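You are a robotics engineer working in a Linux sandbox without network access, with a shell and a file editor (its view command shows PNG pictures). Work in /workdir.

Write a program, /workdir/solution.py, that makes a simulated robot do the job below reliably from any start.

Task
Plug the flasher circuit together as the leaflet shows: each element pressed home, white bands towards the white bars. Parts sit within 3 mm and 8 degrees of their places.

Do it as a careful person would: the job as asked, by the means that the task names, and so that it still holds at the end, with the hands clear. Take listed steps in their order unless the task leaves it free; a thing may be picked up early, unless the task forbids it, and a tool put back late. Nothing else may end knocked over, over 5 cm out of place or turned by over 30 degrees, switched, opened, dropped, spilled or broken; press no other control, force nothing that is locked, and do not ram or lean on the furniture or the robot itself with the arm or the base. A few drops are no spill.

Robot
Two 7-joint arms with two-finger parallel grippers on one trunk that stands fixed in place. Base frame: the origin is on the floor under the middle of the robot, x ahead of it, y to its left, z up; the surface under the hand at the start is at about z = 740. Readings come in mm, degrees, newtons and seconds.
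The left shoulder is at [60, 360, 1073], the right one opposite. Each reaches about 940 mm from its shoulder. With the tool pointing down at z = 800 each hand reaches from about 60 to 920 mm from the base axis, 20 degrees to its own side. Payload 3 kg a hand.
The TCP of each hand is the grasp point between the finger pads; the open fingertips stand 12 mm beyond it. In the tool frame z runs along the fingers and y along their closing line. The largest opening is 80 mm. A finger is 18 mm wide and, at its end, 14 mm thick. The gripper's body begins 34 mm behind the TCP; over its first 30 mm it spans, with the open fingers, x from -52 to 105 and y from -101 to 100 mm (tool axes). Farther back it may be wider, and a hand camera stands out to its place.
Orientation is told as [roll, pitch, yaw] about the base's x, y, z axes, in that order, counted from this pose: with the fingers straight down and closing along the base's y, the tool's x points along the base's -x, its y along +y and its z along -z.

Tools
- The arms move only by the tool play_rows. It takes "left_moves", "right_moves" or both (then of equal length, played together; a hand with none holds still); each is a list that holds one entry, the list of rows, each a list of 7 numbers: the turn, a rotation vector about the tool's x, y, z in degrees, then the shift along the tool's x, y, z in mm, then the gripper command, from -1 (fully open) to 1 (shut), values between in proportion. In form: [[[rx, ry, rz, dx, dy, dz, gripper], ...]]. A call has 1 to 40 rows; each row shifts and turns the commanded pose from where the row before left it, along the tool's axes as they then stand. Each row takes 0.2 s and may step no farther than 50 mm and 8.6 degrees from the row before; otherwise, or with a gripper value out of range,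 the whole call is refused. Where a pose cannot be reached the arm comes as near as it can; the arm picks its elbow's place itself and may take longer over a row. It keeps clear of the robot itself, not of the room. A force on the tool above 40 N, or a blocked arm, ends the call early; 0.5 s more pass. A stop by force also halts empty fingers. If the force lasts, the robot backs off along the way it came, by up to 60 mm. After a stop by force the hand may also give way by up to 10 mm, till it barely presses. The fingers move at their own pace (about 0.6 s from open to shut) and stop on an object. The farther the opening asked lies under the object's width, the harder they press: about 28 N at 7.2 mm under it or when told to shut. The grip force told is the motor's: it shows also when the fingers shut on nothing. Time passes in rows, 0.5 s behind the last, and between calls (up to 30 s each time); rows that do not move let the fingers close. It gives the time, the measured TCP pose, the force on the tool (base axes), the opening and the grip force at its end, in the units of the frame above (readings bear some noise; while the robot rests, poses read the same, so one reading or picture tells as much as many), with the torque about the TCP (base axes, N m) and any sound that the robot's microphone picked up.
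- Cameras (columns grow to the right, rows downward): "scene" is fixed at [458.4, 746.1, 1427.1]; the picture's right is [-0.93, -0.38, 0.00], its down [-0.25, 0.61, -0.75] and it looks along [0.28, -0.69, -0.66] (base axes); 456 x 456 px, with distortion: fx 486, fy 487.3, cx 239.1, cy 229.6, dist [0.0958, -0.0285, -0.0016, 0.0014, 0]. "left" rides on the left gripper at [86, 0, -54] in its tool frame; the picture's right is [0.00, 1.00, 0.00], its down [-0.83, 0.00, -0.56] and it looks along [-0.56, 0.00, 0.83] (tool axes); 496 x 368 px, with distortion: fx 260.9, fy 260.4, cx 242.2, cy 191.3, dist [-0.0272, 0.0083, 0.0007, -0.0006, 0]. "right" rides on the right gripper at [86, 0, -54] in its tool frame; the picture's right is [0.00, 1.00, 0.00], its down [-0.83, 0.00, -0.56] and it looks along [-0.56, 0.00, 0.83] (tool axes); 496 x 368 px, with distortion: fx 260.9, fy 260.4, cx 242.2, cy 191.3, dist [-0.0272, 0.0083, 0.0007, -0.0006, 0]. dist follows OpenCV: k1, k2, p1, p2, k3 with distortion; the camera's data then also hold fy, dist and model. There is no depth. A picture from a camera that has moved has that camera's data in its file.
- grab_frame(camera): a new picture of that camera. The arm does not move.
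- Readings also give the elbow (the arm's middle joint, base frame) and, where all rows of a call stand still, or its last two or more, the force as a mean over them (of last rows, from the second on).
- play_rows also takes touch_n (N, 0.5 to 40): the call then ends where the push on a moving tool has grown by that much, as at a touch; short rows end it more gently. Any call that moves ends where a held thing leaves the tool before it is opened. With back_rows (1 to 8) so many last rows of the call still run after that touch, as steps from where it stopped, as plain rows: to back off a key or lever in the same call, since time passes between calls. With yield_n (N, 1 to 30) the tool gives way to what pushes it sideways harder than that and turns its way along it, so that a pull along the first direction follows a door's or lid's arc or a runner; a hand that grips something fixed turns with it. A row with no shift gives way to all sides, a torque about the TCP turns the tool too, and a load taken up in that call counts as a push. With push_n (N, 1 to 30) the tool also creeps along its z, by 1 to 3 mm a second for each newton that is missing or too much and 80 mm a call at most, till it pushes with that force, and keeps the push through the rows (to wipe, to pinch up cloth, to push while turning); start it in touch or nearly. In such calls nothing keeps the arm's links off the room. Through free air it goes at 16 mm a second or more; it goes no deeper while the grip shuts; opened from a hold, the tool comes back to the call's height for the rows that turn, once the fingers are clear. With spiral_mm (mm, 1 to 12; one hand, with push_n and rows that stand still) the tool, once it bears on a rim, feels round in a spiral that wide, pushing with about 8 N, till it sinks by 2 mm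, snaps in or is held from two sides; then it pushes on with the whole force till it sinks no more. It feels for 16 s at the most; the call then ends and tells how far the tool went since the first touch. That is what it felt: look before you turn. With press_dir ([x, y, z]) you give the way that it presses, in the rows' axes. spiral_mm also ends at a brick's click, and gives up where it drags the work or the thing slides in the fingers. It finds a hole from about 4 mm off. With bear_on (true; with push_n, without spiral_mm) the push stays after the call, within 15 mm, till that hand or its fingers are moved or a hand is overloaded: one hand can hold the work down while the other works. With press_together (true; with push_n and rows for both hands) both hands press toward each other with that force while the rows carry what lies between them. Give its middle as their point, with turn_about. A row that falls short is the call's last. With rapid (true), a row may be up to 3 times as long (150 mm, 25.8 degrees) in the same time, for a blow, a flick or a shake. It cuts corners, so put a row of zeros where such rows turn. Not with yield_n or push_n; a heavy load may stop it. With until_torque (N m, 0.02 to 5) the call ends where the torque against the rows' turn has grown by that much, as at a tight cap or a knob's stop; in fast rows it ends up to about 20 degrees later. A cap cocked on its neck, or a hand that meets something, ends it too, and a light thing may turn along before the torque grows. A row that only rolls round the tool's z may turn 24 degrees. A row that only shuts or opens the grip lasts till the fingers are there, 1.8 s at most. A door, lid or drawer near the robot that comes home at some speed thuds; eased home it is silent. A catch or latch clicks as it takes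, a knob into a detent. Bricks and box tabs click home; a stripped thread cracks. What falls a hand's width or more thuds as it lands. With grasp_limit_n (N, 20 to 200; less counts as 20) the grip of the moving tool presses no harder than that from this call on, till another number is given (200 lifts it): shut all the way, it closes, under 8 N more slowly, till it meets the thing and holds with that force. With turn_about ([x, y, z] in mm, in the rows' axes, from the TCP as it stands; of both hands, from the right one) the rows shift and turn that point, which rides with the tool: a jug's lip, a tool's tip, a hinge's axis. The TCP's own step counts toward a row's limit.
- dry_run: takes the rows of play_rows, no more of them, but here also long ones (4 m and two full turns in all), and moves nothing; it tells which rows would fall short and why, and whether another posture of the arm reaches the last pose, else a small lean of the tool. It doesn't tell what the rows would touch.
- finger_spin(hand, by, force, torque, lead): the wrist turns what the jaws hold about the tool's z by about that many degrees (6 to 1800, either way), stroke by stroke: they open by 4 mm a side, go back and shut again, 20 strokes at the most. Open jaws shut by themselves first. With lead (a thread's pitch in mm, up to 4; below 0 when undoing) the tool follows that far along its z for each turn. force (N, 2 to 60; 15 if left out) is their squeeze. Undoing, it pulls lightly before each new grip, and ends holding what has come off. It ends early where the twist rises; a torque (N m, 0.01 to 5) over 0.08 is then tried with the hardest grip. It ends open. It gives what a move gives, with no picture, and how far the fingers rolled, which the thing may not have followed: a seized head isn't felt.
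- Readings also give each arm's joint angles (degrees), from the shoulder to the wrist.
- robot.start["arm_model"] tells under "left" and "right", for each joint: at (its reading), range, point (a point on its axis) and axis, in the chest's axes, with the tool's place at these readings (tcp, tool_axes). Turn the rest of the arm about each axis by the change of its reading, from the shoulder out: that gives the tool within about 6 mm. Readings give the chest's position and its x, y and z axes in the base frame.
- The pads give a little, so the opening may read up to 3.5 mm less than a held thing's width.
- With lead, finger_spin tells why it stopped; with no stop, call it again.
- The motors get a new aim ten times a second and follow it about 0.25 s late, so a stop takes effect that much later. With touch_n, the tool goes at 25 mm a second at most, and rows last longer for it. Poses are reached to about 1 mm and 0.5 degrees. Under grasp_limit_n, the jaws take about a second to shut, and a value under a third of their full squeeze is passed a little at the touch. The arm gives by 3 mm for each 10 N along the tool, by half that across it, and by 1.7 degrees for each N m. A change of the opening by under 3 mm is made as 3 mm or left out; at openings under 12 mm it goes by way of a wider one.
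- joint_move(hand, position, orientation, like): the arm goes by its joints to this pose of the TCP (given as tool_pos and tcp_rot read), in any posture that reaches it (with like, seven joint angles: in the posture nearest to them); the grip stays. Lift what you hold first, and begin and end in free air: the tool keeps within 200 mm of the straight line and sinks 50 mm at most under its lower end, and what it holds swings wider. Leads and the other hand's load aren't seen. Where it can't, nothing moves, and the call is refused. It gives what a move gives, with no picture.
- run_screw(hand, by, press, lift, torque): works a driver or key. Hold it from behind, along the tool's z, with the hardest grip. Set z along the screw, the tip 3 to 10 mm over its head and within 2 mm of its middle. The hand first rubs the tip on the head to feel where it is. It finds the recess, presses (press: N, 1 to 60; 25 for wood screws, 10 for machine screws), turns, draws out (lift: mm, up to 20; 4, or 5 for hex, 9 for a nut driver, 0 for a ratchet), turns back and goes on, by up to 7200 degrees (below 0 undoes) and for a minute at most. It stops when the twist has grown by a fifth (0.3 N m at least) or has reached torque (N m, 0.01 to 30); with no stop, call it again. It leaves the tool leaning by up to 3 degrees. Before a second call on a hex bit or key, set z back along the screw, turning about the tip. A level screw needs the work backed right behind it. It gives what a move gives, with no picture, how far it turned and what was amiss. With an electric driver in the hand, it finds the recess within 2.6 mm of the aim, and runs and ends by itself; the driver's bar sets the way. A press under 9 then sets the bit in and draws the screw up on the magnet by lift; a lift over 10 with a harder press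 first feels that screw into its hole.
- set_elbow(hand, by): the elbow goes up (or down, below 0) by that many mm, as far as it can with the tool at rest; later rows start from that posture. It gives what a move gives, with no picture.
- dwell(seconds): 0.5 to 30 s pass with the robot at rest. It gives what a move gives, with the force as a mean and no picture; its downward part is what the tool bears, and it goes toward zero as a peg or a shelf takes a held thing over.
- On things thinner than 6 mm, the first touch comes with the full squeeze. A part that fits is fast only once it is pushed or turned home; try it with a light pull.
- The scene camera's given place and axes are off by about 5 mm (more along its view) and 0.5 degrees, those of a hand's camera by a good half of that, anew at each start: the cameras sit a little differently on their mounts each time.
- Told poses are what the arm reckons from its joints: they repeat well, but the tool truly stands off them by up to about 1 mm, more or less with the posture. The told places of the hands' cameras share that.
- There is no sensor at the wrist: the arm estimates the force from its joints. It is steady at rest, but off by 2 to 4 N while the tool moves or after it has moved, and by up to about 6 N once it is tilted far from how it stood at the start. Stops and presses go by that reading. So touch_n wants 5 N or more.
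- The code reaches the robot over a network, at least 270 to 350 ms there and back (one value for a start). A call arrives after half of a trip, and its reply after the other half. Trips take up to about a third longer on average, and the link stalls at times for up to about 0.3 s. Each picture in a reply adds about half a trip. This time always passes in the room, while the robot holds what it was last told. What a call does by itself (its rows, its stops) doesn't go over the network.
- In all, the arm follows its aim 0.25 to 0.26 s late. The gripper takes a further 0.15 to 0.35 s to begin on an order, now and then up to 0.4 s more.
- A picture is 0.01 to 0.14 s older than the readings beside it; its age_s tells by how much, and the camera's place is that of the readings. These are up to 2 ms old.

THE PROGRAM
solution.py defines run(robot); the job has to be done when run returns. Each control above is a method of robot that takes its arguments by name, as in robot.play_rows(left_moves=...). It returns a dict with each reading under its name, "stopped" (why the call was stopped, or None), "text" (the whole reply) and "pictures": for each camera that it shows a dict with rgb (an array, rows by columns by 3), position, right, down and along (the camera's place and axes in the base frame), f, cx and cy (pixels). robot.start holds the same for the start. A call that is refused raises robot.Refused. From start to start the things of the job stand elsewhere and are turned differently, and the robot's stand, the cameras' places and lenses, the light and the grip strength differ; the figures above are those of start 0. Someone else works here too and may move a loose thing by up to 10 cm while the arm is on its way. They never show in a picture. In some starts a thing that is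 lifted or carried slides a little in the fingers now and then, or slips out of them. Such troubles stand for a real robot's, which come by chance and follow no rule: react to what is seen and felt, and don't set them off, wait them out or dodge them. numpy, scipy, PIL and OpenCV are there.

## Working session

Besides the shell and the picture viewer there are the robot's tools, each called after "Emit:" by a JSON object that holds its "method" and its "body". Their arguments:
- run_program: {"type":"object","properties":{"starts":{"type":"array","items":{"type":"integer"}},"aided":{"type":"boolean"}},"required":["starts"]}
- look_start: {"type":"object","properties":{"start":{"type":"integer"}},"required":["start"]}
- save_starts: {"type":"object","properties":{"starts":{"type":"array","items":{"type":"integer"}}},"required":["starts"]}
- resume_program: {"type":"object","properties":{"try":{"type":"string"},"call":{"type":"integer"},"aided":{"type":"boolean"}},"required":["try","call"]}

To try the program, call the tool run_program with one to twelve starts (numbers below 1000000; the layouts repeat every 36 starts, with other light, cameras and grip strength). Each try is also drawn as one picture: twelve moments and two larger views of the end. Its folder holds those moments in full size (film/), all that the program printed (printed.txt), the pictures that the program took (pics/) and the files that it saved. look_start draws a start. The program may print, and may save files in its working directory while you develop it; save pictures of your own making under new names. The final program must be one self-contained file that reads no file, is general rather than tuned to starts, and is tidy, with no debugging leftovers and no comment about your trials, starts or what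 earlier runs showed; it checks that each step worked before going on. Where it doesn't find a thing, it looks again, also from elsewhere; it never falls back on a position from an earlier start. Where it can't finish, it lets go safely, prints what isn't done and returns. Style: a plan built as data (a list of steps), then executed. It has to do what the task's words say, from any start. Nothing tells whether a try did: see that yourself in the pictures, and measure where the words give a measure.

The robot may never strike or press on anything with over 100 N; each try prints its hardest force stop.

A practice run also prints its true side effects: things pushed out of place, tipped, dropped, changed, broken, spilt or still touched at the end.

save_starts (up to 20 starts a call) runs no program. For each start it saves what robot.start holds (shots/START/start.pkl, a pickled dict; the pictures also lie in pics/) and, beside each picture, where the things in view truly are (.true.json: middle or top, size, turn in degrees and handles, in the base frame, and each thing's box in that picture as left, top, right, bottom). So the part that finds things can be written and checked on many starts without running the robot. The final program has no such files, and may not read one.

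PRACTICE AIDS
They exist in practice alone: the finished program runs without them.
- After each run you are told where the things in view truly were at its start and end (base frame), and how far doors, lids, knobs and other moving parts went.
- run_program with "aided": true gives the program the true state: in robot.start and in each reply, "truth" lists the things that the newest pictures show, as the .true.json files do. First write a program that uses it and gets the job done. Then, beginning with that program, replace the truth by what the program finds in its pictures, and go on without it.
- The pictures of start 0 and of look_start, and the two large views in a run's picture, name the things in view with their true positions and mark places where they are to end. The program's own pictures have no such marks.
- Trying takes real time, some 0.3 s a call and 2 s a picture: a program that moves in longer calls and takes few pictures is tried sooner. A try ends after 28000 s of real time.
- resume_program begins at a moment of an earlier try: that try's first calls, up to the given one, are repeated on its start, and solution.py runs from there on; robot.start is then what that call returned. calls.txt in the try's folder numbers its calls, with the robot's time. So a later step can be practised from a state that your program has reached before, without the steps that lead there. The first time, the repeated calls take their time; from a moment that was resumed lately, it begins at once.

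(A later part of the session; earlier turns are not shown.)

```bash
cd /workdir; cat src/40_plan.py src/50_arms.py
```

```text
# ---------------------------------------------------------------- grasps

@dataclass(eq=False)
class Grasp:
    """The tool's pose in an element's frame. A rough grasp serves only to carry it to the free table."""
    pose: np.ndarray
    width: float
    flaw: float = 0.0
    rough: bool = False
    family: tuple = ()


def tool_axes(closing, approach):
    return np.array([np.cross(closing, approach), closing, approach]).T


@cache
def grasps_for(kind):
    """The firm ways to hold this kind: by its ends or by its sides."""
    half, out = kind.half, []
    pad = np.stack(np.meshgrid(np.arange(-8.5, 9), [0.0], np.arange(-9.5, 12)), -1).reshape(-1, 3)
    ways = [*product((0, 1), range(0, 360, 15), (1, -1), [0]), *product([1], (15, 30, 330, 345), (1, -1), [4.5])]
    for axis, angle, sign, height in ways:
        closing = np.eye(3)[axis]
        approach = turn(closing, angle)[:3, :3] @ -Z
        for back in np.arange(0, abs(approach) @ half + 7, 1.5):
            G = pose(tool_axes(sign * closing, approach), height * Z - back * approach)
            area = (abs(apply(G, pad)) <= half).all(1).sum()
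            if area >= 80 and clearance(G[None], PALM, kind.boxes)[0] > 2:
                flaw = 4 * max(0, 1 - area / 230) ** 2 + 0.01 * back
                out.append(Grasp(G, 2 * half[axis], flaw, family=(axis, angle, sign, height)))
    return out


@cache
def skin(kind):
    """Points all over an element, and the area that each stands for."""
    pins = [box((x - 1.8, x + 1.8), 1.8, (-kind.half[2] - PIN, -kind.half[2])) for x in kind.pins]
    points, areas = [], []
    for shape in [kind.body, *pins, *kind.boxes[2:]]:
        size = 2 * np.diag(shape)[:3]
        grid = np.array(list(product(*[np.linspace(-1, 1, 2 + int(s / 3)) for s in size])))
        grid = grid[abs(grid).max(1) == 1]
        points.append(apply(shape, grid))
        areas.append(np.full(len(grid), 2 * size @ np.roll(size, 1) / len(grid)))
    return np.float32(np.vstack(points)), np.float32(np.concatenate(areas))


def pinches(kind, poses):
    """For any tool poses in an element's frame: how wide it is between the fingers, and how poorly they would hold it."""
    points, areas = skin(kind)
    x, y, z = np.moveaxis(apply(np.float32(inv(poses)), points), -1, 0)
    swept, padded = (abs(x) < 10.3) & (z < 13.3), (abs(x) < 8) & (z < 10.5) & (z > -10)
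    reaches, touches, flaws = [], [], 0
    for out in (y, -y):
        reaches.append(np.where(swept, out, -20).max(1))
        weight = padded * areas * np.exp(np.minimum(out - reaches[-1][:, None], 0) / 1.5)
        area = weight.sum(1) + 1
        touches.append(np.c_[(weight * x).sum(1), (weight * z).sum(1)] / area[:, None])
        flaws = flaws + 60 / area + np.clip(touches[-1][:, 1] - 5, 0, None) / 4
    slant = norm(touches[0] - touches[1]) / np.maximum(reaches[0] + reaches[1], 5)
    flaws = flaws + (slant / 0.25) ** 2 + ((reaches[0] - reaches[1]) / 8) ** 2 + np.clip(-26 - z.min(1), 0, None)
    return 2 * np.clip(np.maximum(*reaches), 3, 36), flaws


def best_of_families(grasps, costs):
    """The indices of each family's cheapest grasp, cheapest first."""
    order = [k for k in np.argsort(costs) if np.isfinite(costs[k])]
    return sorted({grasps[k].family: k for k in order[::-1]}.values(), key=lambda k: costs[k])


def stacked(grasps):
    return np.array([g.pose for g in grasps]).reshape(-1, 4, 4), np.array([g.width for g in grasps]), np.array([g.flaw for g in grasps])


def tilt(poses):
    return np.degrees(np.arccos(np.clip(-poses[..., 2, 2], -1, 1)))


# ---------------------------------------------------------------- planning

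def aimed(target, distance, rpy):
    """The tool pose, so oriented, whose camera looks at the target from this distance."""
    camera = tool_pose((0, 0, 0), rpy) @ MOUNT
    return tool_pose(target - distance * camera[:3, 2] - camera[:3, 3], rpy)


@dataclass(eq=False)
class Option:
    """A way to hold an element at one pose: which hand, how, in what posture and opening, at what cost."""
    cost: float
    side: str
    grasp: Grasp
    pose: np.ndarray
    q: np.ndarray
    opening: float


class Planner:
    PASS, LAY = 2.0, 7.0

    def __init__(self, chains, board):
        self.chains, self.board, self.fixed = chains, board, board @ FIXED
        self.tried = []

    def repetition(self, tools):
        """How much picks at these tool poses resemble the ones that have led nowhere."""
        return sum(2.5 * np.exp(((tools[..., :3, :3] * tool[:3, :3]).sum((-1, -2)) - 3) / 0.15) * (norm((tools - tool)[..., :3, 3]) < 40)
                   for tool in self.tried)

    def options(self, side, grasps, poses, obstacles, least=1.5, plays=(10, 5)):
        """Which of these grasps work on an element at these poses (one, or one each), with room to open."""
        G, widths, flaws = stacked(grasps)
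        poses = np.broadcast_to(poses, G.shape)
        tools, chain = poses @ G, self.chains[side]
        costs, openings = np.full(len(G), np.inf), widths.copy()
        floors, walls = self.fixed[:2], np.r_[self.fixed[2:], obstacles]
        live = np.flatnonzero(tilt(tools) < 62)
        live = live[clearance(tools[live], gripper(widths[live] + plays[0]), floors, 3.0) >= least]
        for play in plays:
            room = clearance(tools[live], bite(widths[live] + play), walls, 6.0)
            cost = np.where(room >= least, flaws[live] + (1 - room / 6) ** 2 + 0.1 * (plays[0] - play), np.inf)
            openings[live] = np.where(cost < costs[live], widths[live] + play, openings[live])
            costs[live] = np.minimum(costs[live], cost)
        live = np.array(best_of_families(grasps, costs), int)
        if not len(live):
            return []
        q, strain = chain.solve(tools[live])
        for goal in (tools[live] @ shift(0, 0, -STROKE), shift(0, 0, STROKE) @ tools[live]):
            strain[~chain.follow(q, goal)[1]] = np.inf
        strain[chain.room(q, self.fixed) < 8] = np.inf
        across = np.maximum(-OUTWARD[side] * tools[live, 1, 3] - 100, 0)
        costs = costs[live] + 1.5 * strain + (tilt(tools[live]) / 60) ** 2 + np.where(across > 200, np.inf, (across / 120) ** 2)
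        return sorted((Option(c, side, grasps[k], poses[k], posture, openings[k])
                       for c, k, posture in zip(costs, live, q) if np.isfinite(c)), key=lambda option: option.cost)

    def picks(self, part, obstacles):
        return [option for side in SIDES for option in self.options(side, grasps_for(part.kind), part.pose, obstacles)]

    def makeshifts(self, side, part, obstacles):
        """Rough picks, found by trial, for an element that leaves no room for a firm one."""
        chain, solids, back = self.chains[side], np.r_[self.fixed, obstacles], inv(part.pose)
        if chain.overreach(pose(DOWN, part.at)[None])[0] > 110:
            return []

        def score(tools):
            widths, flaws = pinches(part.kind, back @ tools)
            room = clearance(tools, bite(widths + 5), solids, 5.0)
            return -(flaws + 2 * (1 - room / 5).clip(0, 1) ** 2 + 2 * (2 - room).clip(0) + (tilt(tools) / 50) ** 4
                     + 0.3 * chain.overreach(tools).clip(0) + self.repetition(tools))

        rng, herds, count = np.random.default_rng(len(self.tried)), 8, 1600
        yaws = (np.arange(count) // (count // herds) + rng.random(count)) * 360 / herds
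        tools = np.tile(np.eye(4), (count, 1, 1))
        tools[:, :3, :3] = Rotation.from_euler("zxy", np.c_[yaws, rng.normal(0, 18, (count, 2))], degrees=True).as_matrix() @ DOWN
        tools[:, :3, 3] = part.at + rng.normal(0, 3, (count, 3)) + 6 * Z
        tools, _ = evolve(score, tools.reshape(herds, -1, 4, 4), zip(np.geomspace(4, 0.4, 14), np.geomspace(12, 1.2, 14)), 50, rng)
        grasps = [Grasp(G, width, flaw, True, (k,)) for k, (G, width, flaw) in enumerate(zip(back @ tools, *pinches(part.kind, back @ tools))) if flaw < 12]
        return self.options(side, grasps, part.pose, obstacles, 0.6)

    def seats(self, kind, place):
        """The poses that an element may have in its place."""
        seat = self.board @ place @ shift(0, 0, kind.half[2])
        return [seat] if kind.banded else [seat, seat @ turn(Z, 180)]

    def plugs(self, side, kind, place, grasps, obstacles, least=2.0):
        firm = [g for g in grasps if not g.rough]
        out = [option for seat in self.seats(kind, place) for option in self.options(side, firm, seat, obstacles, least, (9, 6))]
        for option in out:
            option.cost += (tilt(option.pose @ option.grasp.pose) / 45) ** 2 + 1.5 * (abs(option.grasp.pose[0, 1]) > 0.5)
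        return sorted(out, key=lambda option: option.cost)

    def free_spots(self, parts):
        """Places on the bare table before the mat that both hands reach, best first."""
        front = apply(self.board, -150 * X)[0]
        spots = np.array([(x, y, self.board[2, 3] + TABLE) for x in np.arange(400, front - 55, 20) for y in range(-160, 161, 20)])
        room = np.min([norm((spots - part.at)[:, :2]) for part in parts] + [np.full(len(spots), 140)], 0)
        costs = (1 - room / 140) ** 2 * 6 + ((spots[:, 0] - 450) / 100) ** 2 + (spots[:, 1] / 200) ** 2
        return spots[np.argsort(costs)]

    def lays(self, side, kind, grasp, spot, obstacles, found=None):
        """Ways to lay a held element on its side at the spot; a rough hold may also set it down as it was found, or anyhow."""
        rests = [turn(X, 90), turn(X, -90)]
        if grasp.rough:
            rests += [pose(DOWN @ grasp.pose[:3, :3].T)] + ([] if found is None else [pose(found[:3, :3])])
        poses = np.array([turn(Z, yaw) @ rest for rest in rests for yaw in range(0, 360, 30)])
        heights = 0.8 - lowest(poses, kind.boxes)
        drops = np.maximum(1.5 - lowest(poses @ grasp.pose, gripper(grasp.width + 14)) - heights, 0) * grasp.rough
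        poses[:, :3, 3] = spot + np.outer(heights + drops, Z)
        copies = [replace(grasp, family=(k,)) for k in range(len(poses))]
        out = self.options(side, copies, poses, obstacles, 0.5, (14, 8))
        for option in out:
            option.cost += 3 * abs(option.pose[2, [0, 2]]).sum() + 0.2 * option.pose[0, 0] ** 2 + drops[option.grasp.family]
            option.grasp = grasp
        return sorted(out, key=lambda option: option.cost)

    def lookouts(self, side, point, distance, obstacles, count):
        """Tool poses and postures that show this point from directions that differ, and their cost."""
        chain, solids = self.chains[side], np.r_[self.fixed, obstacles]
        tools = np.array([aimed(point, distance + more, (0, pitch, yaw))
                          for more in (0, 50) for pitch in (-15, 0, 20) for yaw in range(-135, 136, 27)])
        q, strain = chain.solve(tools)
        eyes, spots = (tools @ MOUNT)[:, :3, 3], point + 7 * CORNERS + 4 * Z
        hidden = np.array([(cast(eye, unit(spots - eye), solids)[0] < norm(point - eye) - 22).mean() for eye in eyes])
        costs = strain + 4 * hidden + norm(eyes - point) / 100 + np.maximum(-OUTWARD[side] * tools[:, 1, 3] - 100, 0) / 60
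        costs[(clearance(tools, gripper(80.0), solids, 25.0) < 20) | (chain.room(q, self.fixed) < 25)] = np.inf
        chosen, total = [], 0.0
        for _ in range(count):
            k = costs.argmin()
            total += min(costs[k], 9)
            if np.isfinite(costs[k]):
                chosen.append((tools[k], q[k]))
                costs = costs + 3 * np.exp(-(norm(unit(eyes - point) - unit(eyes[k] - point)) / 0.45) ** 2)
        return total, sorted(chosen, key=lambda lookout: lookout[1][6])

    @staticmethod
    def takers(giver, grasps):
        """For each of these grasps: how far its hand stays from the giver's while they change over."""
        G, widths, _ = stacked(grasps)
        taker = np.concatenate([gripper(widths + 10, STROKE), fingers(widths)], -3)
        return clearance(G, taker, giver.pose @ np.r_[gripper(giver.width + 8, STROKE), fingers(giver.width)], 10.0)

    def meeting(self, side, giver, taker, obstacles):
        """Where over the table one hand can give an element to the other: its pose and both postures."""
        a, b = -giver.pose[:3, 2], -taker.pose[:3, 2]
        apart = unit(a - b) * OUTWARD[side]
        up = unit(a + b + 0.01 * giver.pose[:3, 0])
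        up = unit(up - apart * (up @ apart))
        level = pose(np.array([np.cross(apart, up), apart, up]))
        x = np.clip(self.board[0, 3] - 190, 450, 500)
        poses = np.array([shift(x, 0, self.board[2, 3] + height) @ turn(Z, yaw) @ turn(X, roll) @ turn(Y, pitch) @ level
                          for height in (90, 140) for yaw in (-30, 0, 30) for roll in (-20, 0, 20) for pitch in (-70, -40, -10, 20)])
        costs, postures = (poses[:, 2, 3] - self.board[2, 3]) / 200, []
        solids = np.r_[self.fixed, obstacles]
        for hand, grasp in ((side, giver), (OTHER[side], taker)):
            chain, tools = self.chains[hand], poses @ grasp.pose
            q, strain = chain.solve(tools)
            strain[~chain.follow(q, tools @ shift(0, 0, -STROKE - 20))[1]] = np.inf
            strain[(clearance(tools, gripper(grasp.width + 10, STROKE), solids, 25.0) < 20) | (chain.room(q, self.fixed) < 30)] = np.inf
            costs += strain
            postures.append(q)
        best = (costs := costs + self.crowding(side, *postures)).argmin()
        return (poses[best], postures[0][best], postures[1][best]) if np.isfinite(costs[best]) else None

    def crowding(self, side, q, other_q, least=30):
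        """The cost of this arm and the other standing in these postures at once."""
        (one, radii), (two, _) = self.chains[side].balls(q), self.chains[OTHER[side]].balls(other_q)
        apart = (norm(one[:, :, None] - two[:, None]) - radii[:, None] - radii).min((1, 2))
        return np.where(apart < least, np.inf, np.maximum(1 - apart / (least + 50), 0))

    def astride(self, part):
        """Does this element stand across a rail, which then is clamped between its pins?"""
        place = inv(self.board) @ part.pose
        return (abs(place[1, 0]) > 0.985 and abs(place[1, 3] - np.array(RAILS)).min() < 4
                and abs(place[2, 3] - RAIL_TOP - part.kind.half[2]) < 3.5 and RAIL_ENDS[0] < place[0, 3] < RAIL_ENDS[1])

    def shoves(self, part):
        """Ways for shut fingers to push an element off its rail's end, best first: the hand, its poses, its first posture."""
        (x, y, _), ways = apply(inv(self.board), part.at), []
        for side, (way, end), yaw, lean in product(SIDES, zip((-1, 1), RAIL_ENDS), (0, 180), (0, 15)):
            hand = turn(Y, -way * lean) @ shift(-9 * way, 0, 12) @ turn(Z, yaw) @ pose(DOWN)
            tools = np.array([self.board @ shift(at - way * part.kind.half[1], y, RAIL_TOP + 4.5 + 0.3 * lean) @ hand
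                              for at in np.linspace(x - 5 * way, end + 4 * way, 12)])
            q, strain = self.chains[side].solve(tools)
            if np.isfinite(strain).all() and clearance(tools, gripper(0.0), self.fixed).min() > 2:
                ways.append((abs(end - x) / 50 + strain.max() + (OUTWARD[side] * y < 0) + lean / 50, side, tools, q[0]))
        return [way[1:] for way in sorted(ways, key=lambda way: way[0])]

    def steadier(self, side, tools, q, obstacles):
        """Where the other hand can press the mat down, in line with this hand's shove and clear of it, or None."""
        chain, line = self.chains[OTHER[side]], apply(inv(self.board), tools[0, :3, 3])[1]
        spots = [shift(x, y, MAT + 3) for x in range(-138, -80, 14) for y in line + np.arange(-180, 100, 12) if abs(y) < 328]
        hands = [turn(X, OUTWARD[side] * lean) @ turn(Y, -back) @ shift(0, 0, 12) @ turn(Z, yaw) @ pose(DOWN)
                 for lean, back, yaw in product((15, 30), (0, 20), range(0, 360, 45))]
        stays = (self.board @ np.array(spots)[:, None] @ np.array(hands)).reshape(-1, 4, 4)
        hand, shover = gripper(0.0, STROKE), (tools[:, None] @ gripper(0.0, STROKE)).reshape(-1, 4, 4)
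        for solids, least in ((self.fixed[2:], 6), (obstacles, 6), (shover, 30)):
            stays = stays[clearance(stays, hand, solids, least + 1.0) > least]
        stays = stays[clearance(stays, PALM, self.fixed[:2]) > 6]
        if not len(stays):
            return None
        ready, costs = chain.solve(stays @ shift(0, 0, -STROKE))
        costs += (apply(inv(self.board), stays[:, :3, 3])[:, 1] - line) ** 2 / 80 ** 2 + self.crowding(OTHER[side], ready, q[None], 65)
        costs[~chain.follow(ready, stays)[1]] = np.inf
        return stays[costs.argmin()] if np.isfinite(costs.min()) else None


class Errand:
    """Works out the cheapest way to bring an element of one kind from a hand into one place."""

    def __init__(self, planner, kind, place, parts):
        self.planner, self.kind, self.place = planner, kind, place
        self.obstacles, self.spot = boxes_of(parts), planner.free_spots(parts)[0]
        firm = [g for g in grasps_for(kind) if not g.rough]
        self.plugs = {side: [] if place is None else planner.plugs(side, kind, place, firm, self.obstacles) for side in SIDES}
        rest = shift(0, 0, kind.half[1]) @ turn(X, 90), shift(0, 0, kind.half[1]) @ turn(X, -90)
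        firm = [g for g in firm if g.family[0] == 0 and any(tilt(r @ g.pose) < 46 and clearance((r @ g.pose)[None], gripper(g.width), [box(500, 500, (-50, 0))])[0] > 2 for r in rest)]
        self.layers = [firm[k] for k in best_of_families(firm, stacked(firm)[2])]

    def direct(self, side, grasp):
        if self.place is None:
            return []
        return [(option.cost, [("plug", option)]) for option in self.planner.plugs(side, self.kind, self.place, [grasp], self.obstacles, 1.0)[:1]]

    def passed(self, side, grasp):
        """By way of the other hand."""
        plugs = self.plugs[OTHER[side]]
        room = self.planner.takers(grasp, [option.grasp for option in plugs])
        return [(Planner.PASS + option.cost + (1 - r / 10) ** 2, [("pass", option.grasp), ("plug", option)])
                for option, r in zip(plugs, room) if r >= 2]

    def laid(self, side, grasp, found):
        """By way of the free table, which is of little use to what already lies flat there."""
        idle = found is not None and abs(found[2, 1]) > 0.99 and norm(found[:3, 3] - self.spot) < 25 and not grasp.rough
        return [(Planner.LAY + 0.3 * option.cost + 4 * idle, [("lay", option)])
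                for option in self.planner.lays(side, self.kind, grasp, self.spot, self.obstacles, found)[:1]]

    def roundabout(self, side, grasp):
        """By way of the other hand, which gives it back or lays it down."""
        out = []
        room = self.planner.takers(grasp, self.layers)
        for k in np.argsort(-room)[:6]:
            if room[k] >= 2:
                taker = self.layers[k]
                ways = self.passed(OTHER[side], taker) or self.laid(OTHER[side], taker, None)
                out += [(cost + Planner.PASS + taker.flaw + (1 - room[k] / 10) ** 2, [("pass", taker)] + moves) for cost, moves in ways]
        return out

    def onward(self, side, grasp, found=None, limit=np.inf):
        """The cost and the moves from holding the element so; no moves if there is no way under the limit."""
        ways = [(limit, [])]
        if not grasp.rough:
            ways += self.direct(side, grasp) + self.passed(side, grasp)
        if min(cost for cost, _ in ways) > Planner.LAY:
            ways += self.laid(side, grasp, found)
        if min(cost for cost, _ in ways) > Planner.LAY + 2 and not grasp.rough:
            ways += self.roundabout(side, grasp)
        return min(ways, key=lambda way: way[0])

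    def route(self, part):
        """The cost and the moves for a lying element; grasps like the ones tried before cost more."""
        best = np.inf, []
        for rough in (False, True):
            picks = ([pick for side in SIDES for pick in self.planner.makeshifts(side, part, self.obstacles)] if rough
                     else self.planner.picks(part, self.obstacles))
            for pick in picks:
                pick.cost += self.planner.repetition(pick.pose @ pick.grasp.pose)
            for pick in sorted(picks, key=lambda option: option.cost)[:40]:
                if pick.cost < best[0]:
                    cost, moves = self.onward(pick.side, pick.grasp, part.pose, best[0] - pick.cost)
                    if moves:
                        best = pick.cost + cost, [("pick", pick)] + moves
            if best[0] < Planner.LAY + 4:
                break
        return best


# ---------------------------------------------------------------- moving the arms

class Arms:
    """The robot's controls, in calibrated poses."""
    DETOURS = ((0, 0), (60, 0), (0, 60), (60, 60), (130, 0), (0, 130), (130, 130))

    def __init__(self, robot):
        self.robot, self.state = robot, robot.start
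        self.chains = {side: Chain(robot.start, side) for side in SIDES}
        self.aims = {side: self.told(side) for side in SIDES}
        self.openings = dict.fromkeys(SIDES, 80.0)
        self.mounts, self.offsets = dict.fromkeys(SIDES, MOUNT), dict.fromkeys(SIDES, np.zeros(3))
        self.lens_shifts = {side: robot.start["pictures"][side]["position"] - (self.told(side) @ MOUNT)[:3, 3] for side in SIDES}

    def told(self, side):
        return tool_pose(self.state[side + "_tool_pos"], self.state[side + "_tcp_rot"])

    def tool(self, side):
        return shift(self.offsets[side]) @ self.told(side)

    def joints(self, side):
        return np.radians(self.state[side + "_joint angles"])

    def gap(self, side):
        return self.state[side + "_finger_gap"]

    def hand(self, side):
        return self.tool(side) @ gripper(self.gap(side))

    def look(self, side):
        view = View(self.robot.grab_frame(camera=side)["pictures"][side])
        view.tool = shift(self.offsets[side] - self.lens_shifts[side]) @ view.camera @ inv(MOUNT)
        view.camera = view.tool @ self.mounts[side]
        view.hands = np.r_[view.tool @ fingers(self.gap(side)), self.hand(OTHER[side])]
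        return view

    def play(self, side, steps, **options):
        """Plays rows (shift, then turn); tells why they were stopped, if they were."""
        rows = [[*map(float, step[3:]), *map(float, step[:3]), 1 - self.openings[side] / 40] for step in steps]
        try:
            self.state = self.robot.play_rows(**{side + "_moves": [rows]}, **options)
        except self.robot.Refused as refusal:
            raise Trouble(f"the {side} arm refused its rows: {refusal}") from None
        for step in steps:
            self.aims[side] = self.aims[side] @ nudge(step)
        if self.state["stopped"] or "push_n" in options or not within(self.aims[side], self.told(side), 6, 4):
            self.aims[side] = self.told(side)
        return self.state["stopped"]

    def glide(self, side, *goals, pace=25.0, **options):
        """Goes straight from goal to goal, at so many mm a row; tells why it was stopped, if it was."""
        steps, at = [], self.aims[side]
        for goal in goals:
            whole = difference(at, shift(-self.offsets[side]) @ goal)
            count = int(max(norm(whole[:3]) / pace, norm(whole[3:]) / 6)) + 1
            poses = [at @ nudge(whole * k / count) for k in range(count + 1)]
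            steps += [difference(a, b) for a, b in zip(poses, poses[1:])]
            at = poses[-1]
        for first in range(0, len(steps), 40):
            if self.play(side, steps[first:first + 40], **options):
                break
        return self.state["stopped"]

    def grip(self, side, opening):
        """Brings the fingers to this opening, or shuts them; gives the gap then read."""
        if opening and 1 < abs(opening - self.gap(side)) < 3.5:
            self.grip(side, opening + (8 if opening < 72 else -8))
        if not opening or abs(opening - self.gap(side)) > 1:
            self.openings[side] = float(opening)
            self.play(side, [np.zeros(6)])
        return self.gap(side)

    def swing(self, side, goal, q, splits=3):
        """Goes by the joints, in shorter legs if the robot finds no way for the whole; tells whether it got there."""
        aim = shift(-self.offsets[side]) @ goal
        rpy = Rotation.from_matrix(aim[:3, :3] @ DOWN).as_euler("xyz", degrees=True)
        try:
            self.state = self.robot.joint_move(hand=side, position=aim[:3, 3].tolist(), orientation=rpy.tolist(),
                                               like=np.degrees(q).tolist())
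        except self.robot.Refused:
            if not splits:
                return False
            halfway = (self.joints(side) + q) / 2
            return (self.swing(side, self.chains[side].forward(halfway[None])[0][0], halfway, splits - 1)
                    and self.swing(side, goal, q, splits - 1))
        self.aims[side] = self.told(side) if self.state["stopped"] else aim
        if self.state["stopped"]:
            raise Trouble(f"the {side} arm was stopped on its way: {self.state['stopped']}")
        return True

    def passable(self, side, start, end, shape, solids, margin):
        """Do the hand's shape and the arm stay clear between these postures, without swinging wide?"""
        chain, q = self.chains[side], np.linspace(start, end, 40)
        tools = chain.forward(q)[0]
        at = tools[:, :3, 3]
        way = np.cumsum(np.r_[0, norm(np.diff(apply(tools, 60 * np.eye(3)), axis=0)).max(1)])
        if norm(np.cross(at - at[0], unit(at[-1] - at[0]))).max() > 220:
            return False
        return all((room >= np.minimum(margin, np.minimum(room[0] + 0.1 * way, room[-1] + 0.1 * (way[-1] - way))) - 2).all()
                   for room in (clearance(tools, shape, solids, margin), chain.room(q, solids)))

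    def raised(self, side, tool, q, height):
        """A pose and posture above these, and nearer to the shoulder if the arm is stretched; none if out of reach."""
        chain = self.chains[side]
        inward = chain.points[0] - tool[:3, 3]
        tool = shift(height * (Z + 0.5 * unit(inward * [1, 1, 0]) * (norm(inward) > 650))) @ tool
        q, reached = chain.follow(q[None], tool[None])
        return [(tool, q[0])] if height and reached[0] else []

    def travel(self, side, goal, q, solids, load=()):
        """Goes to this pose and posture through free air, by way of higher poses where need be."""
        if within(self.tool(side), goal, 1.5, 1):
            return
        shape, refusals = np.r_[gripper(self.gap(side)), np.reshape(load, (-1, 4, 4))], 0
        hubs = np.array([tool_pose((500, y * OUTWARD[side], z), (0, 0, 0)) for y, z in ((200, 940), (330, 1040))])
        middles = [[]] + [[hub] for hub in zip(hubs, self.chains[side].solve(hubs)[0])]
        for margin, middle, (up, down) in product((25.0, 8.0), middles, self.DETOURS):
            route = self.raised(side, self.tool(side), self.joints(side), up) + middle + self.raised(side, goal, q, down) + [(goal, q)]
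            postures = [self.joints(side)] + [posture for _, posture in route]
            if refusals < 3 and all(self.passable(side, a, b, shape, solids, margin) for a, b in zip(postures, postures[1:])):
                if all(self.swing(side, *leg) for leg in route):
                    return
                refusals += 1
        raise Trouble(f"no clear way for the {side} arm")
```

```bash
cd /workdir; cat src/15_kit.py; cat devhook.py build.py; cat wx.py exp6.py
```

```text
# ---------------------------------------------------------------- the gripper

SIDES = ("left", "right")
OTHER = dict(zip(SIDES, SIDES[::-1]))
OUTWARD = dict(zip(SIDES, (1, -1)))
STROKE = 60.0
FINGER = np.array([box(9, (0, 15), (-10, 12)), box(10, (0, 19), (-22, -10)), box(11, (0, 26), (-36, -22))])
PALM = np.array([box(21, 104, (-60, -33)), box(32, 104, (-100, -60)), box((-55, -28), 19, (-84, -42)),
                 box((20, 80), 13, (-100, -60)), shift(90, 0, -66) @ turn(Y, -31) @ box(14, 14, 19)])


def fingers(gap):
    """Both fingers in the tool's frame, for one opening or several."""
    one = FINGER + np.multiply.outer(gap, np.outer([0, 0.5, 0, 0], [0, 0, 0, 1]))[..., None, :, :]
    return np.concatenate([one, np.diag([-1.0, -1, 1, 1]) @ one], -3)


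def gripper(gap, stroke=0.0):
    """The whole hand, or the room that it needs to come so far along its fingers."""
    both = fingers(gap)
    boxes = np.concatenate([both, np.broadcast_to(PALM, (*both.shape[:-3], *PALM.shape))], -3)
    boxes[..., :-1, 2, 2] += stroke / 2
    boxes[..., :-1, 2, 3] -= stroke / 2
    return boxes


def bite(gap):
    """The room that the hand needs to come round a thing and to shut on it."""
    boxes = gripper(gap, STROKE)
    for tip, sign in ((0, 1), (len(FINGER), -1)):
        boxes[..., tip, 1, 1] += sign * gap / 4
        boxes[..., tip, 1, 3] -= sign * gap / 4
    return boxes


# ---------------------------------------------------------------- the kit

PIN = 13.0


@dataclass(frozen=True, eq=False)
class Kind:
    """An element's looks. Its frame lies in the body's middle: x towards the band, z away from the pins."""
    name: str
    colour: tuple
    cap: tuple = (0, 0, 0)
    banded: bool = False
    size: tuple = (36, 18, 18)
    pins: tuple = (-9.5, 9.5)

    @property
    def half(self):
        return np.array(self.size) / 2

    @property
    def body(self):
        return box(*self.half)

    @property
    def boxes(self):
        top = self.half[2]
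        cap = [box(self.cap[0] / 2, self.cap[1] / 2, (top, top + self.cap[2]))] if self.cap[2] else []
        return np.array([self.body, box(11.5, 2, (-top - PIN, -top))] + cap)


LINK = Kind("link", (230, 228, 223), (20, 2, 0), size=(31, 12, 18))
YELLOW = Kind("yellow resistor", (240, 199, 76), (20, 4, 4))
ORANGE = Kind("orange resistor", (238, 142, 66), (20, 4, 4))
CAPACITOR = Kind("capacitor", (74, 117, 203), (18, 7, 9))
TRANSISTOR = Kind("transistor", (65, 65, 64), (8, 8, 7), True, pins=(-9.5, 0, 9.5))
RED = Kind("red lamp", (205, 72, 64), (8, 8, 10), True)
GREEN = Kind("green lamp", (86, 180, 105), (8, 8, 10), True)
KEY = Kind("key", (72, 157, 153), (11, 11, 7))
FUSE = Kind("fuse", (168, 174, 176), (20, 5, 5))
SUPPLY = Kind("supply", (113, 80, 146), banded=True, size=(54, 28, 20))
DIODE = Kind("diode", (137, 95, 69), (20, 4, 4), True)

# The leaflet's steps: what goes where on the board (x ahead, y to the left), and which way its band points.
LEAFLET = [
    (LINK, 80, -45, 90), (LINK, -78, -45, 90),
    (YELLOW, 48, 25, 0), (YELLOW, 48, -115, 0),
    (ORANGE, 48, -22, 0), (ORANGE, 48, -68, 0),
    (CAPACITOR, -22, -10, 90), (CAPACITOR, -22, -80, 90),
    (TRANSISTOR, -54, 25, 0), (TRANSISTOR, -54, -115, 0),
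    (RED, 2, 25, 0), (GREEN, 2, -115, 0),
    (KEY, 78, 70, 90), (FUSE, 48, 112, 0),
    (SUPPLY, -14, 112, 0), (DIODE, -78, 70, 90),
]
KINDS = list(dict.fromkeys(kind for kind, *_ in LEAFLET))
SOCKETS = np.array([apply(shift(x, y, 0) @ turn(Z, yaw), pin * X) for kind, x, y, yaw in LEAFLET for pin in kind.pins])

# What stands round the board, in the board's frame (its origin is the middle of its top).
BOARD_TOP, TABLE, MAT, RAIL_TOP = 770.0, -30.0, -24.0, -10.0
RAILS, RAIL_ENDS = (-275, -200, 200, 275), (-126.5, 153.5)
SURROUNDINGS = [
    ("table", box((-430, 700), 1200, (-130, TABLE))),
    ("mat", box((-150, 170), 340, (-130, MAT))),
    ("board", box(98, 140, (-130, 0))),
    *[("rail", box(RAIL_ENDS, (y + d - 3, y + d + 3), (-60, RAIL_TOP))) for y in RAILS for d in (-5.5, 5.5)],
    ("leaflet", shift(182, 0, TABLE) @ turn(Y, 25) @ box((0, 10), 209, (0, 325))),
    ("leaflet", box((215, 330), 209, (TABLE, 30))),
    ("cloth", box((-150, 95), (368, 700), (TABLE, -2))),
    ("tray", box((-152, 133), (-620, -371), (TABLE, 42))),
]


# ---- dev hook
import pickle as _pk, time as _tm, traceback as _tb
_log = open("log.txt", "w"); _rec = open("log.pkl", "wb"); _J = {}; _t0 = _tm.time()
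np.set_printoptions(precision=1, suppress=True, linewidth=200)
def _now():
    return _J["job"].arms.state.get("time_s", 0) if "job" in _J else 0
def print(*a):
    _log.write(f"{_now():7.1f} " + " ".join(map(str, a)) + "\n"); _log.flush()
def _dump(*a):
    _pk.dump((_now(),) + a, _rec); _rec.flush()
def _rel(p):
    return apply(inv(_J["job"].board), p)
def _wrap(owner, name, after=None, before=None):
    f = getattr(owner, name) if owner is not None else globals()[name]
    def g(*a, **k):
        if before: before(*a, **k)
        r = f(*a, **k)
        if after: after(r, *a, **k)
        return r
    g.__name__ = name
    if owner is None: globals()[name] = g
    else: setattr(owner, name, g)
class _Cap(BaseException): pass
_n = [0]
def _look(v, arms, side):
    _n[0] += 1; v.id = _n[0]; v.side = side
    _dump("view", v.id, {k: x for k, x in vars(v).items() if k != "rgb"}, cv2.imencode(".png", v.rgb)[1].tobytes())
    if _now() > 3600: raise _Cap()
_wrap(Arms, "look", _look)
_wrap(Job, "__init__", lambda r, job, robot: _J.update(job=job))
_wrap(Job, "take_stock", None, lambda job, views: job.views and (_dump("cal", job.board, job.arms.mounts, job.arms.offsets, [(v.id, v.tool, v.camera) for v in job.views]), print("board", job.board[:3, 3], round(np.degrees(job.board[1, 0]), 2), job.arms.offsets)))
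_S = [0]
def _fit(r, views, kind, centre, board, others, known=None):
    _dump("fit", [v.id for v in views], kind.name, centre, others, known, r.pose, r.score, r.margin)
    if not _S[0]: print(f"      fit {kind.name} v{[v.id for v in views]} {_rel(r.at)} s{r.score:.2f} m{r.margin:.2f}")
_wrap(None, "fit", _fit)
def _search(r, views, board, wanted, known):
    _S[0] = 0
    print("    search", len(wanted), "->", [(p.kind.name[:5], _rel(p.at).round().tolist(), round(float(p.score), 2), round(float(p.margin), 2)) for p in r])
_wrap(None, "search", _search, lambda *a: _S.__setitem__(0, 1))
def _refit(r, views, part, axes, slack, board, others):
    _dump("refit", [v.id for v in views], part.kind.name, part.pose, axes, slack, others, r.pose, r.score, r.margin)
    who = _tb.extract_stack()[-3].name
    print(f"      refit/{who} {part.kind.name} v{[v.id for v in views]} d{difference(part.pose, r.pose)} s{r.score:.2f} m{r.margin:.2f}")
_wrap(None, "refit", _refit)
def _play(r, arms, side, steps, **o):
    st = arms.state
    if "push_n" in o: print("      press", o["push_n"], o.get("spiral_mm"), "heard", st.get("heard"), "|", r, "| z", round(arms.tool(side)[2, 3], 1), np.array(st[side + "_wrist_force"]))
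    elif r or st.get("heard"): print("      play", side, "stopped:", r, "heard", st.get("heard"), np.array(st[side + "_wrist_force"]), _rel(arms.tool(side)[:3, 3]) if _J["job"].board is not None else "")
_wrap(Arms, "play", _play)
_wrap(Arms, "swing", lambda r, arms, *a: (print("      swing", r, arms.state.get("heard")) if not r or arms.state.get("heard") else None))
_wrap(Arms, "grip", lambda r, arms, side, opening: print(f"      shut {side} {r}") if not opening else None)
_wrap(Job, "pick", None, lambda job, part, o: print(f"    pick {_rel(part.at)} up{part.pose[2, :3].round(1)} {o.grasp.family} w{o.grasp.width:.1f} open{o.opening:.0f} rough={o.grasp.rough} cost{o.cost:.1f} tilt{tilt(part.pose @ o.grasp.pose):.0f}"))
_wrap(Job, "hand_over", None, lambda job, g: print(f"    pass {g.family}"))
_wrap(Job, "lay", None, lambda job, o: print(f"    lay {_rel(o.pose[:3, 3])} up{o.pose[2, :3].round(1)}"))
_wrap(Job, "plug", None, lambda job, o, step: print(f"    plug step {step} tilt{tilt(o.pose @ job.grasp.pose):.0f} cost{o.cost:.1f}"))
_wrap(Job, "find_seat", lambda r, job, view, step, seat: print("      seat off", difference(seat, r)))
_wrap(Job, "press", lambda r, job, tool, op, sp: print("      ->", r, "off", (job.arms.tool(job.holder) - tool)[:3, 3]))
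_wrap(Arms, "glide", lambda r, arms, side, *g, **k: k.get("pace", 25) < 1 and print("      shove at", _rel(arms.tool(side)[:3, 3]), np.array(arms.state[side + "_wrist_force"]), np.array(arms.state[OTHER[side] + "_wrist_force"])))
for _name in ("survey", "comb", "recover", "put_down", "examine"):
    _wrap(Job, _name, None, lambda *a, _name=_name: print("    " + _name))
_run = run
def run(robot):
    import builtins
    try:
        _run(robot)
    except _Cap:
        print("CAP")
    except Exception:
        print(_tb.format_exc())
    print("END wall", round(_tm.time() - _t0), "cpu", round(_tm.process_time()))
    builtins.print("=")
import glob,sys
text=''.join(open(f).read() for f in sorted(glob.glob('/workdir/src/*.py')))
open('/workdir/solution.py','w').write(text+(open('/workdir/devhook.py').read() if 'dev' in sys.argv else ''))
import os,re,json,pickle
from dev import *
T={9:(CAPACITOR,65,275,89),10:(FUSE,58,-200,91),29:(YELLOW,81,-200,89),1:(TRANSISTOR,76,-285,87),11:(TRANSISTOR,119,190,87),34:(TRANSISTOR,19,211,87)}
def F(arms,side): return np.array(arms.state[side+'_wrist_force']),np.array(arms.state[side+'_ft_torque'])
def setup(robot):
    s=int(re.search(r'start(\d+)',os.getcwd())[1])%36;W=pickle.load(open(f'/workdir/wedge{s}.pkl','rb'))
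    st=dict(robot.start);st0=pickle.load(open('/workdir/shots/0/start.pkl','rb'))
    for k in ('arm_model','pictures'):
        if k=='pictures' or k not in st: st[k]=st0[k]
    class R: start=st
    job=Job(R);arms=job.arms;arms.robot=robot;arms.state=robot.start
    arms.mounts,arms.offsets,arms.lens_shifts=W['mounts'],W['offsets'],W['lens']
    for h in SIDES: arms.openings[h]=0. if arms.state[h+'_grasp_force']>10 else arms.gap(h)
    job.board=W['board'];job.planner=Planner(arms.chains,job.board)
    return s,job,arms,Part(T[s][0],W['part']),W
def truth(robot,job,side,near):
    r=robot.grab_frame(camera=side)
    t=r.get('truth')
    return r,t
def where(robot,job,side,part,V=None):
    r=robot.grab_frame(camera=side)
    if V is not None: V.append(r['pictures'][side]['rgb'])
    t=sorted(r['truth'],key=lambda t:norm(np.array(t['centre'])-part.at))
    return [(x['name'][:5],x['centre'],x['yaw'],x['tilt']) for x in t[:2]]
def save(V,s): cv2.imwrite(f'/workdir/v/w{s}.png',np.hstack([np.uint8(v)[::-1,::-1,::-1] for v in V]))
from wx import *
def run(robot):
    s,job,arms,part,W=setup(robot);V=[]
    side=W['side'];other=OTHER[side];ch=arms.chains[other];home=arms.tool(other),arms.joints(other)
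    print(arms.tool(side)[:3,3],np.degrees(arms.joints(side)),robot.start[side+'_elbow']);one,radii=arms.chains[side].balls(arms.joints(side)[None]);print(one[0].round())
    def jm(goal,q):
        rpy=Rotation.from_matrix(goal[:3,:3]@DOWN).as_euler('xyz',degrees=True)
        try:
            arms.state=robot.joint_move(hand=other,position=goal[:3,3].tolist(),orientation=rpy.tolist(),like=np.degrees(q).tolist());return 'ok '+str(np.degrees(arms.joints(other)-q).round())
        except robot.Refused as e: return str(e)[:330]
    for y,yaw,lean in ((60,90,25),(110,90,25),(160,90,25),(160,90,0),(160,270,35),(205,90,25),(205,90,35),(251,45,25),(251,90,35)):
        T=job.board@shift(-138,y,MAT+17+45)@turn(X,OUTWARD[side]*lean)@turn(Z,yaw)@pose(DOWN)
        q,st=ch.solve(T);two,_=ch.balls(q);ap=(norm(one[:,:,None]-two[:,None])-radii[:,None]-radii).min()
        hh=clearance(T[None],gripper(0.),arms.hand(side),200.)[0]
        print(y,yaw,lean,st,'apart',ap.round(),'hands',hh.round(),'armhand',arms.chains[side].room(arms.joints(side)[None],T@gripper(0.)).round(),ch.room(q,arms.hand(side)).round(),jm(T,q[0]) if np.isfinite(st[0]) else '')
```

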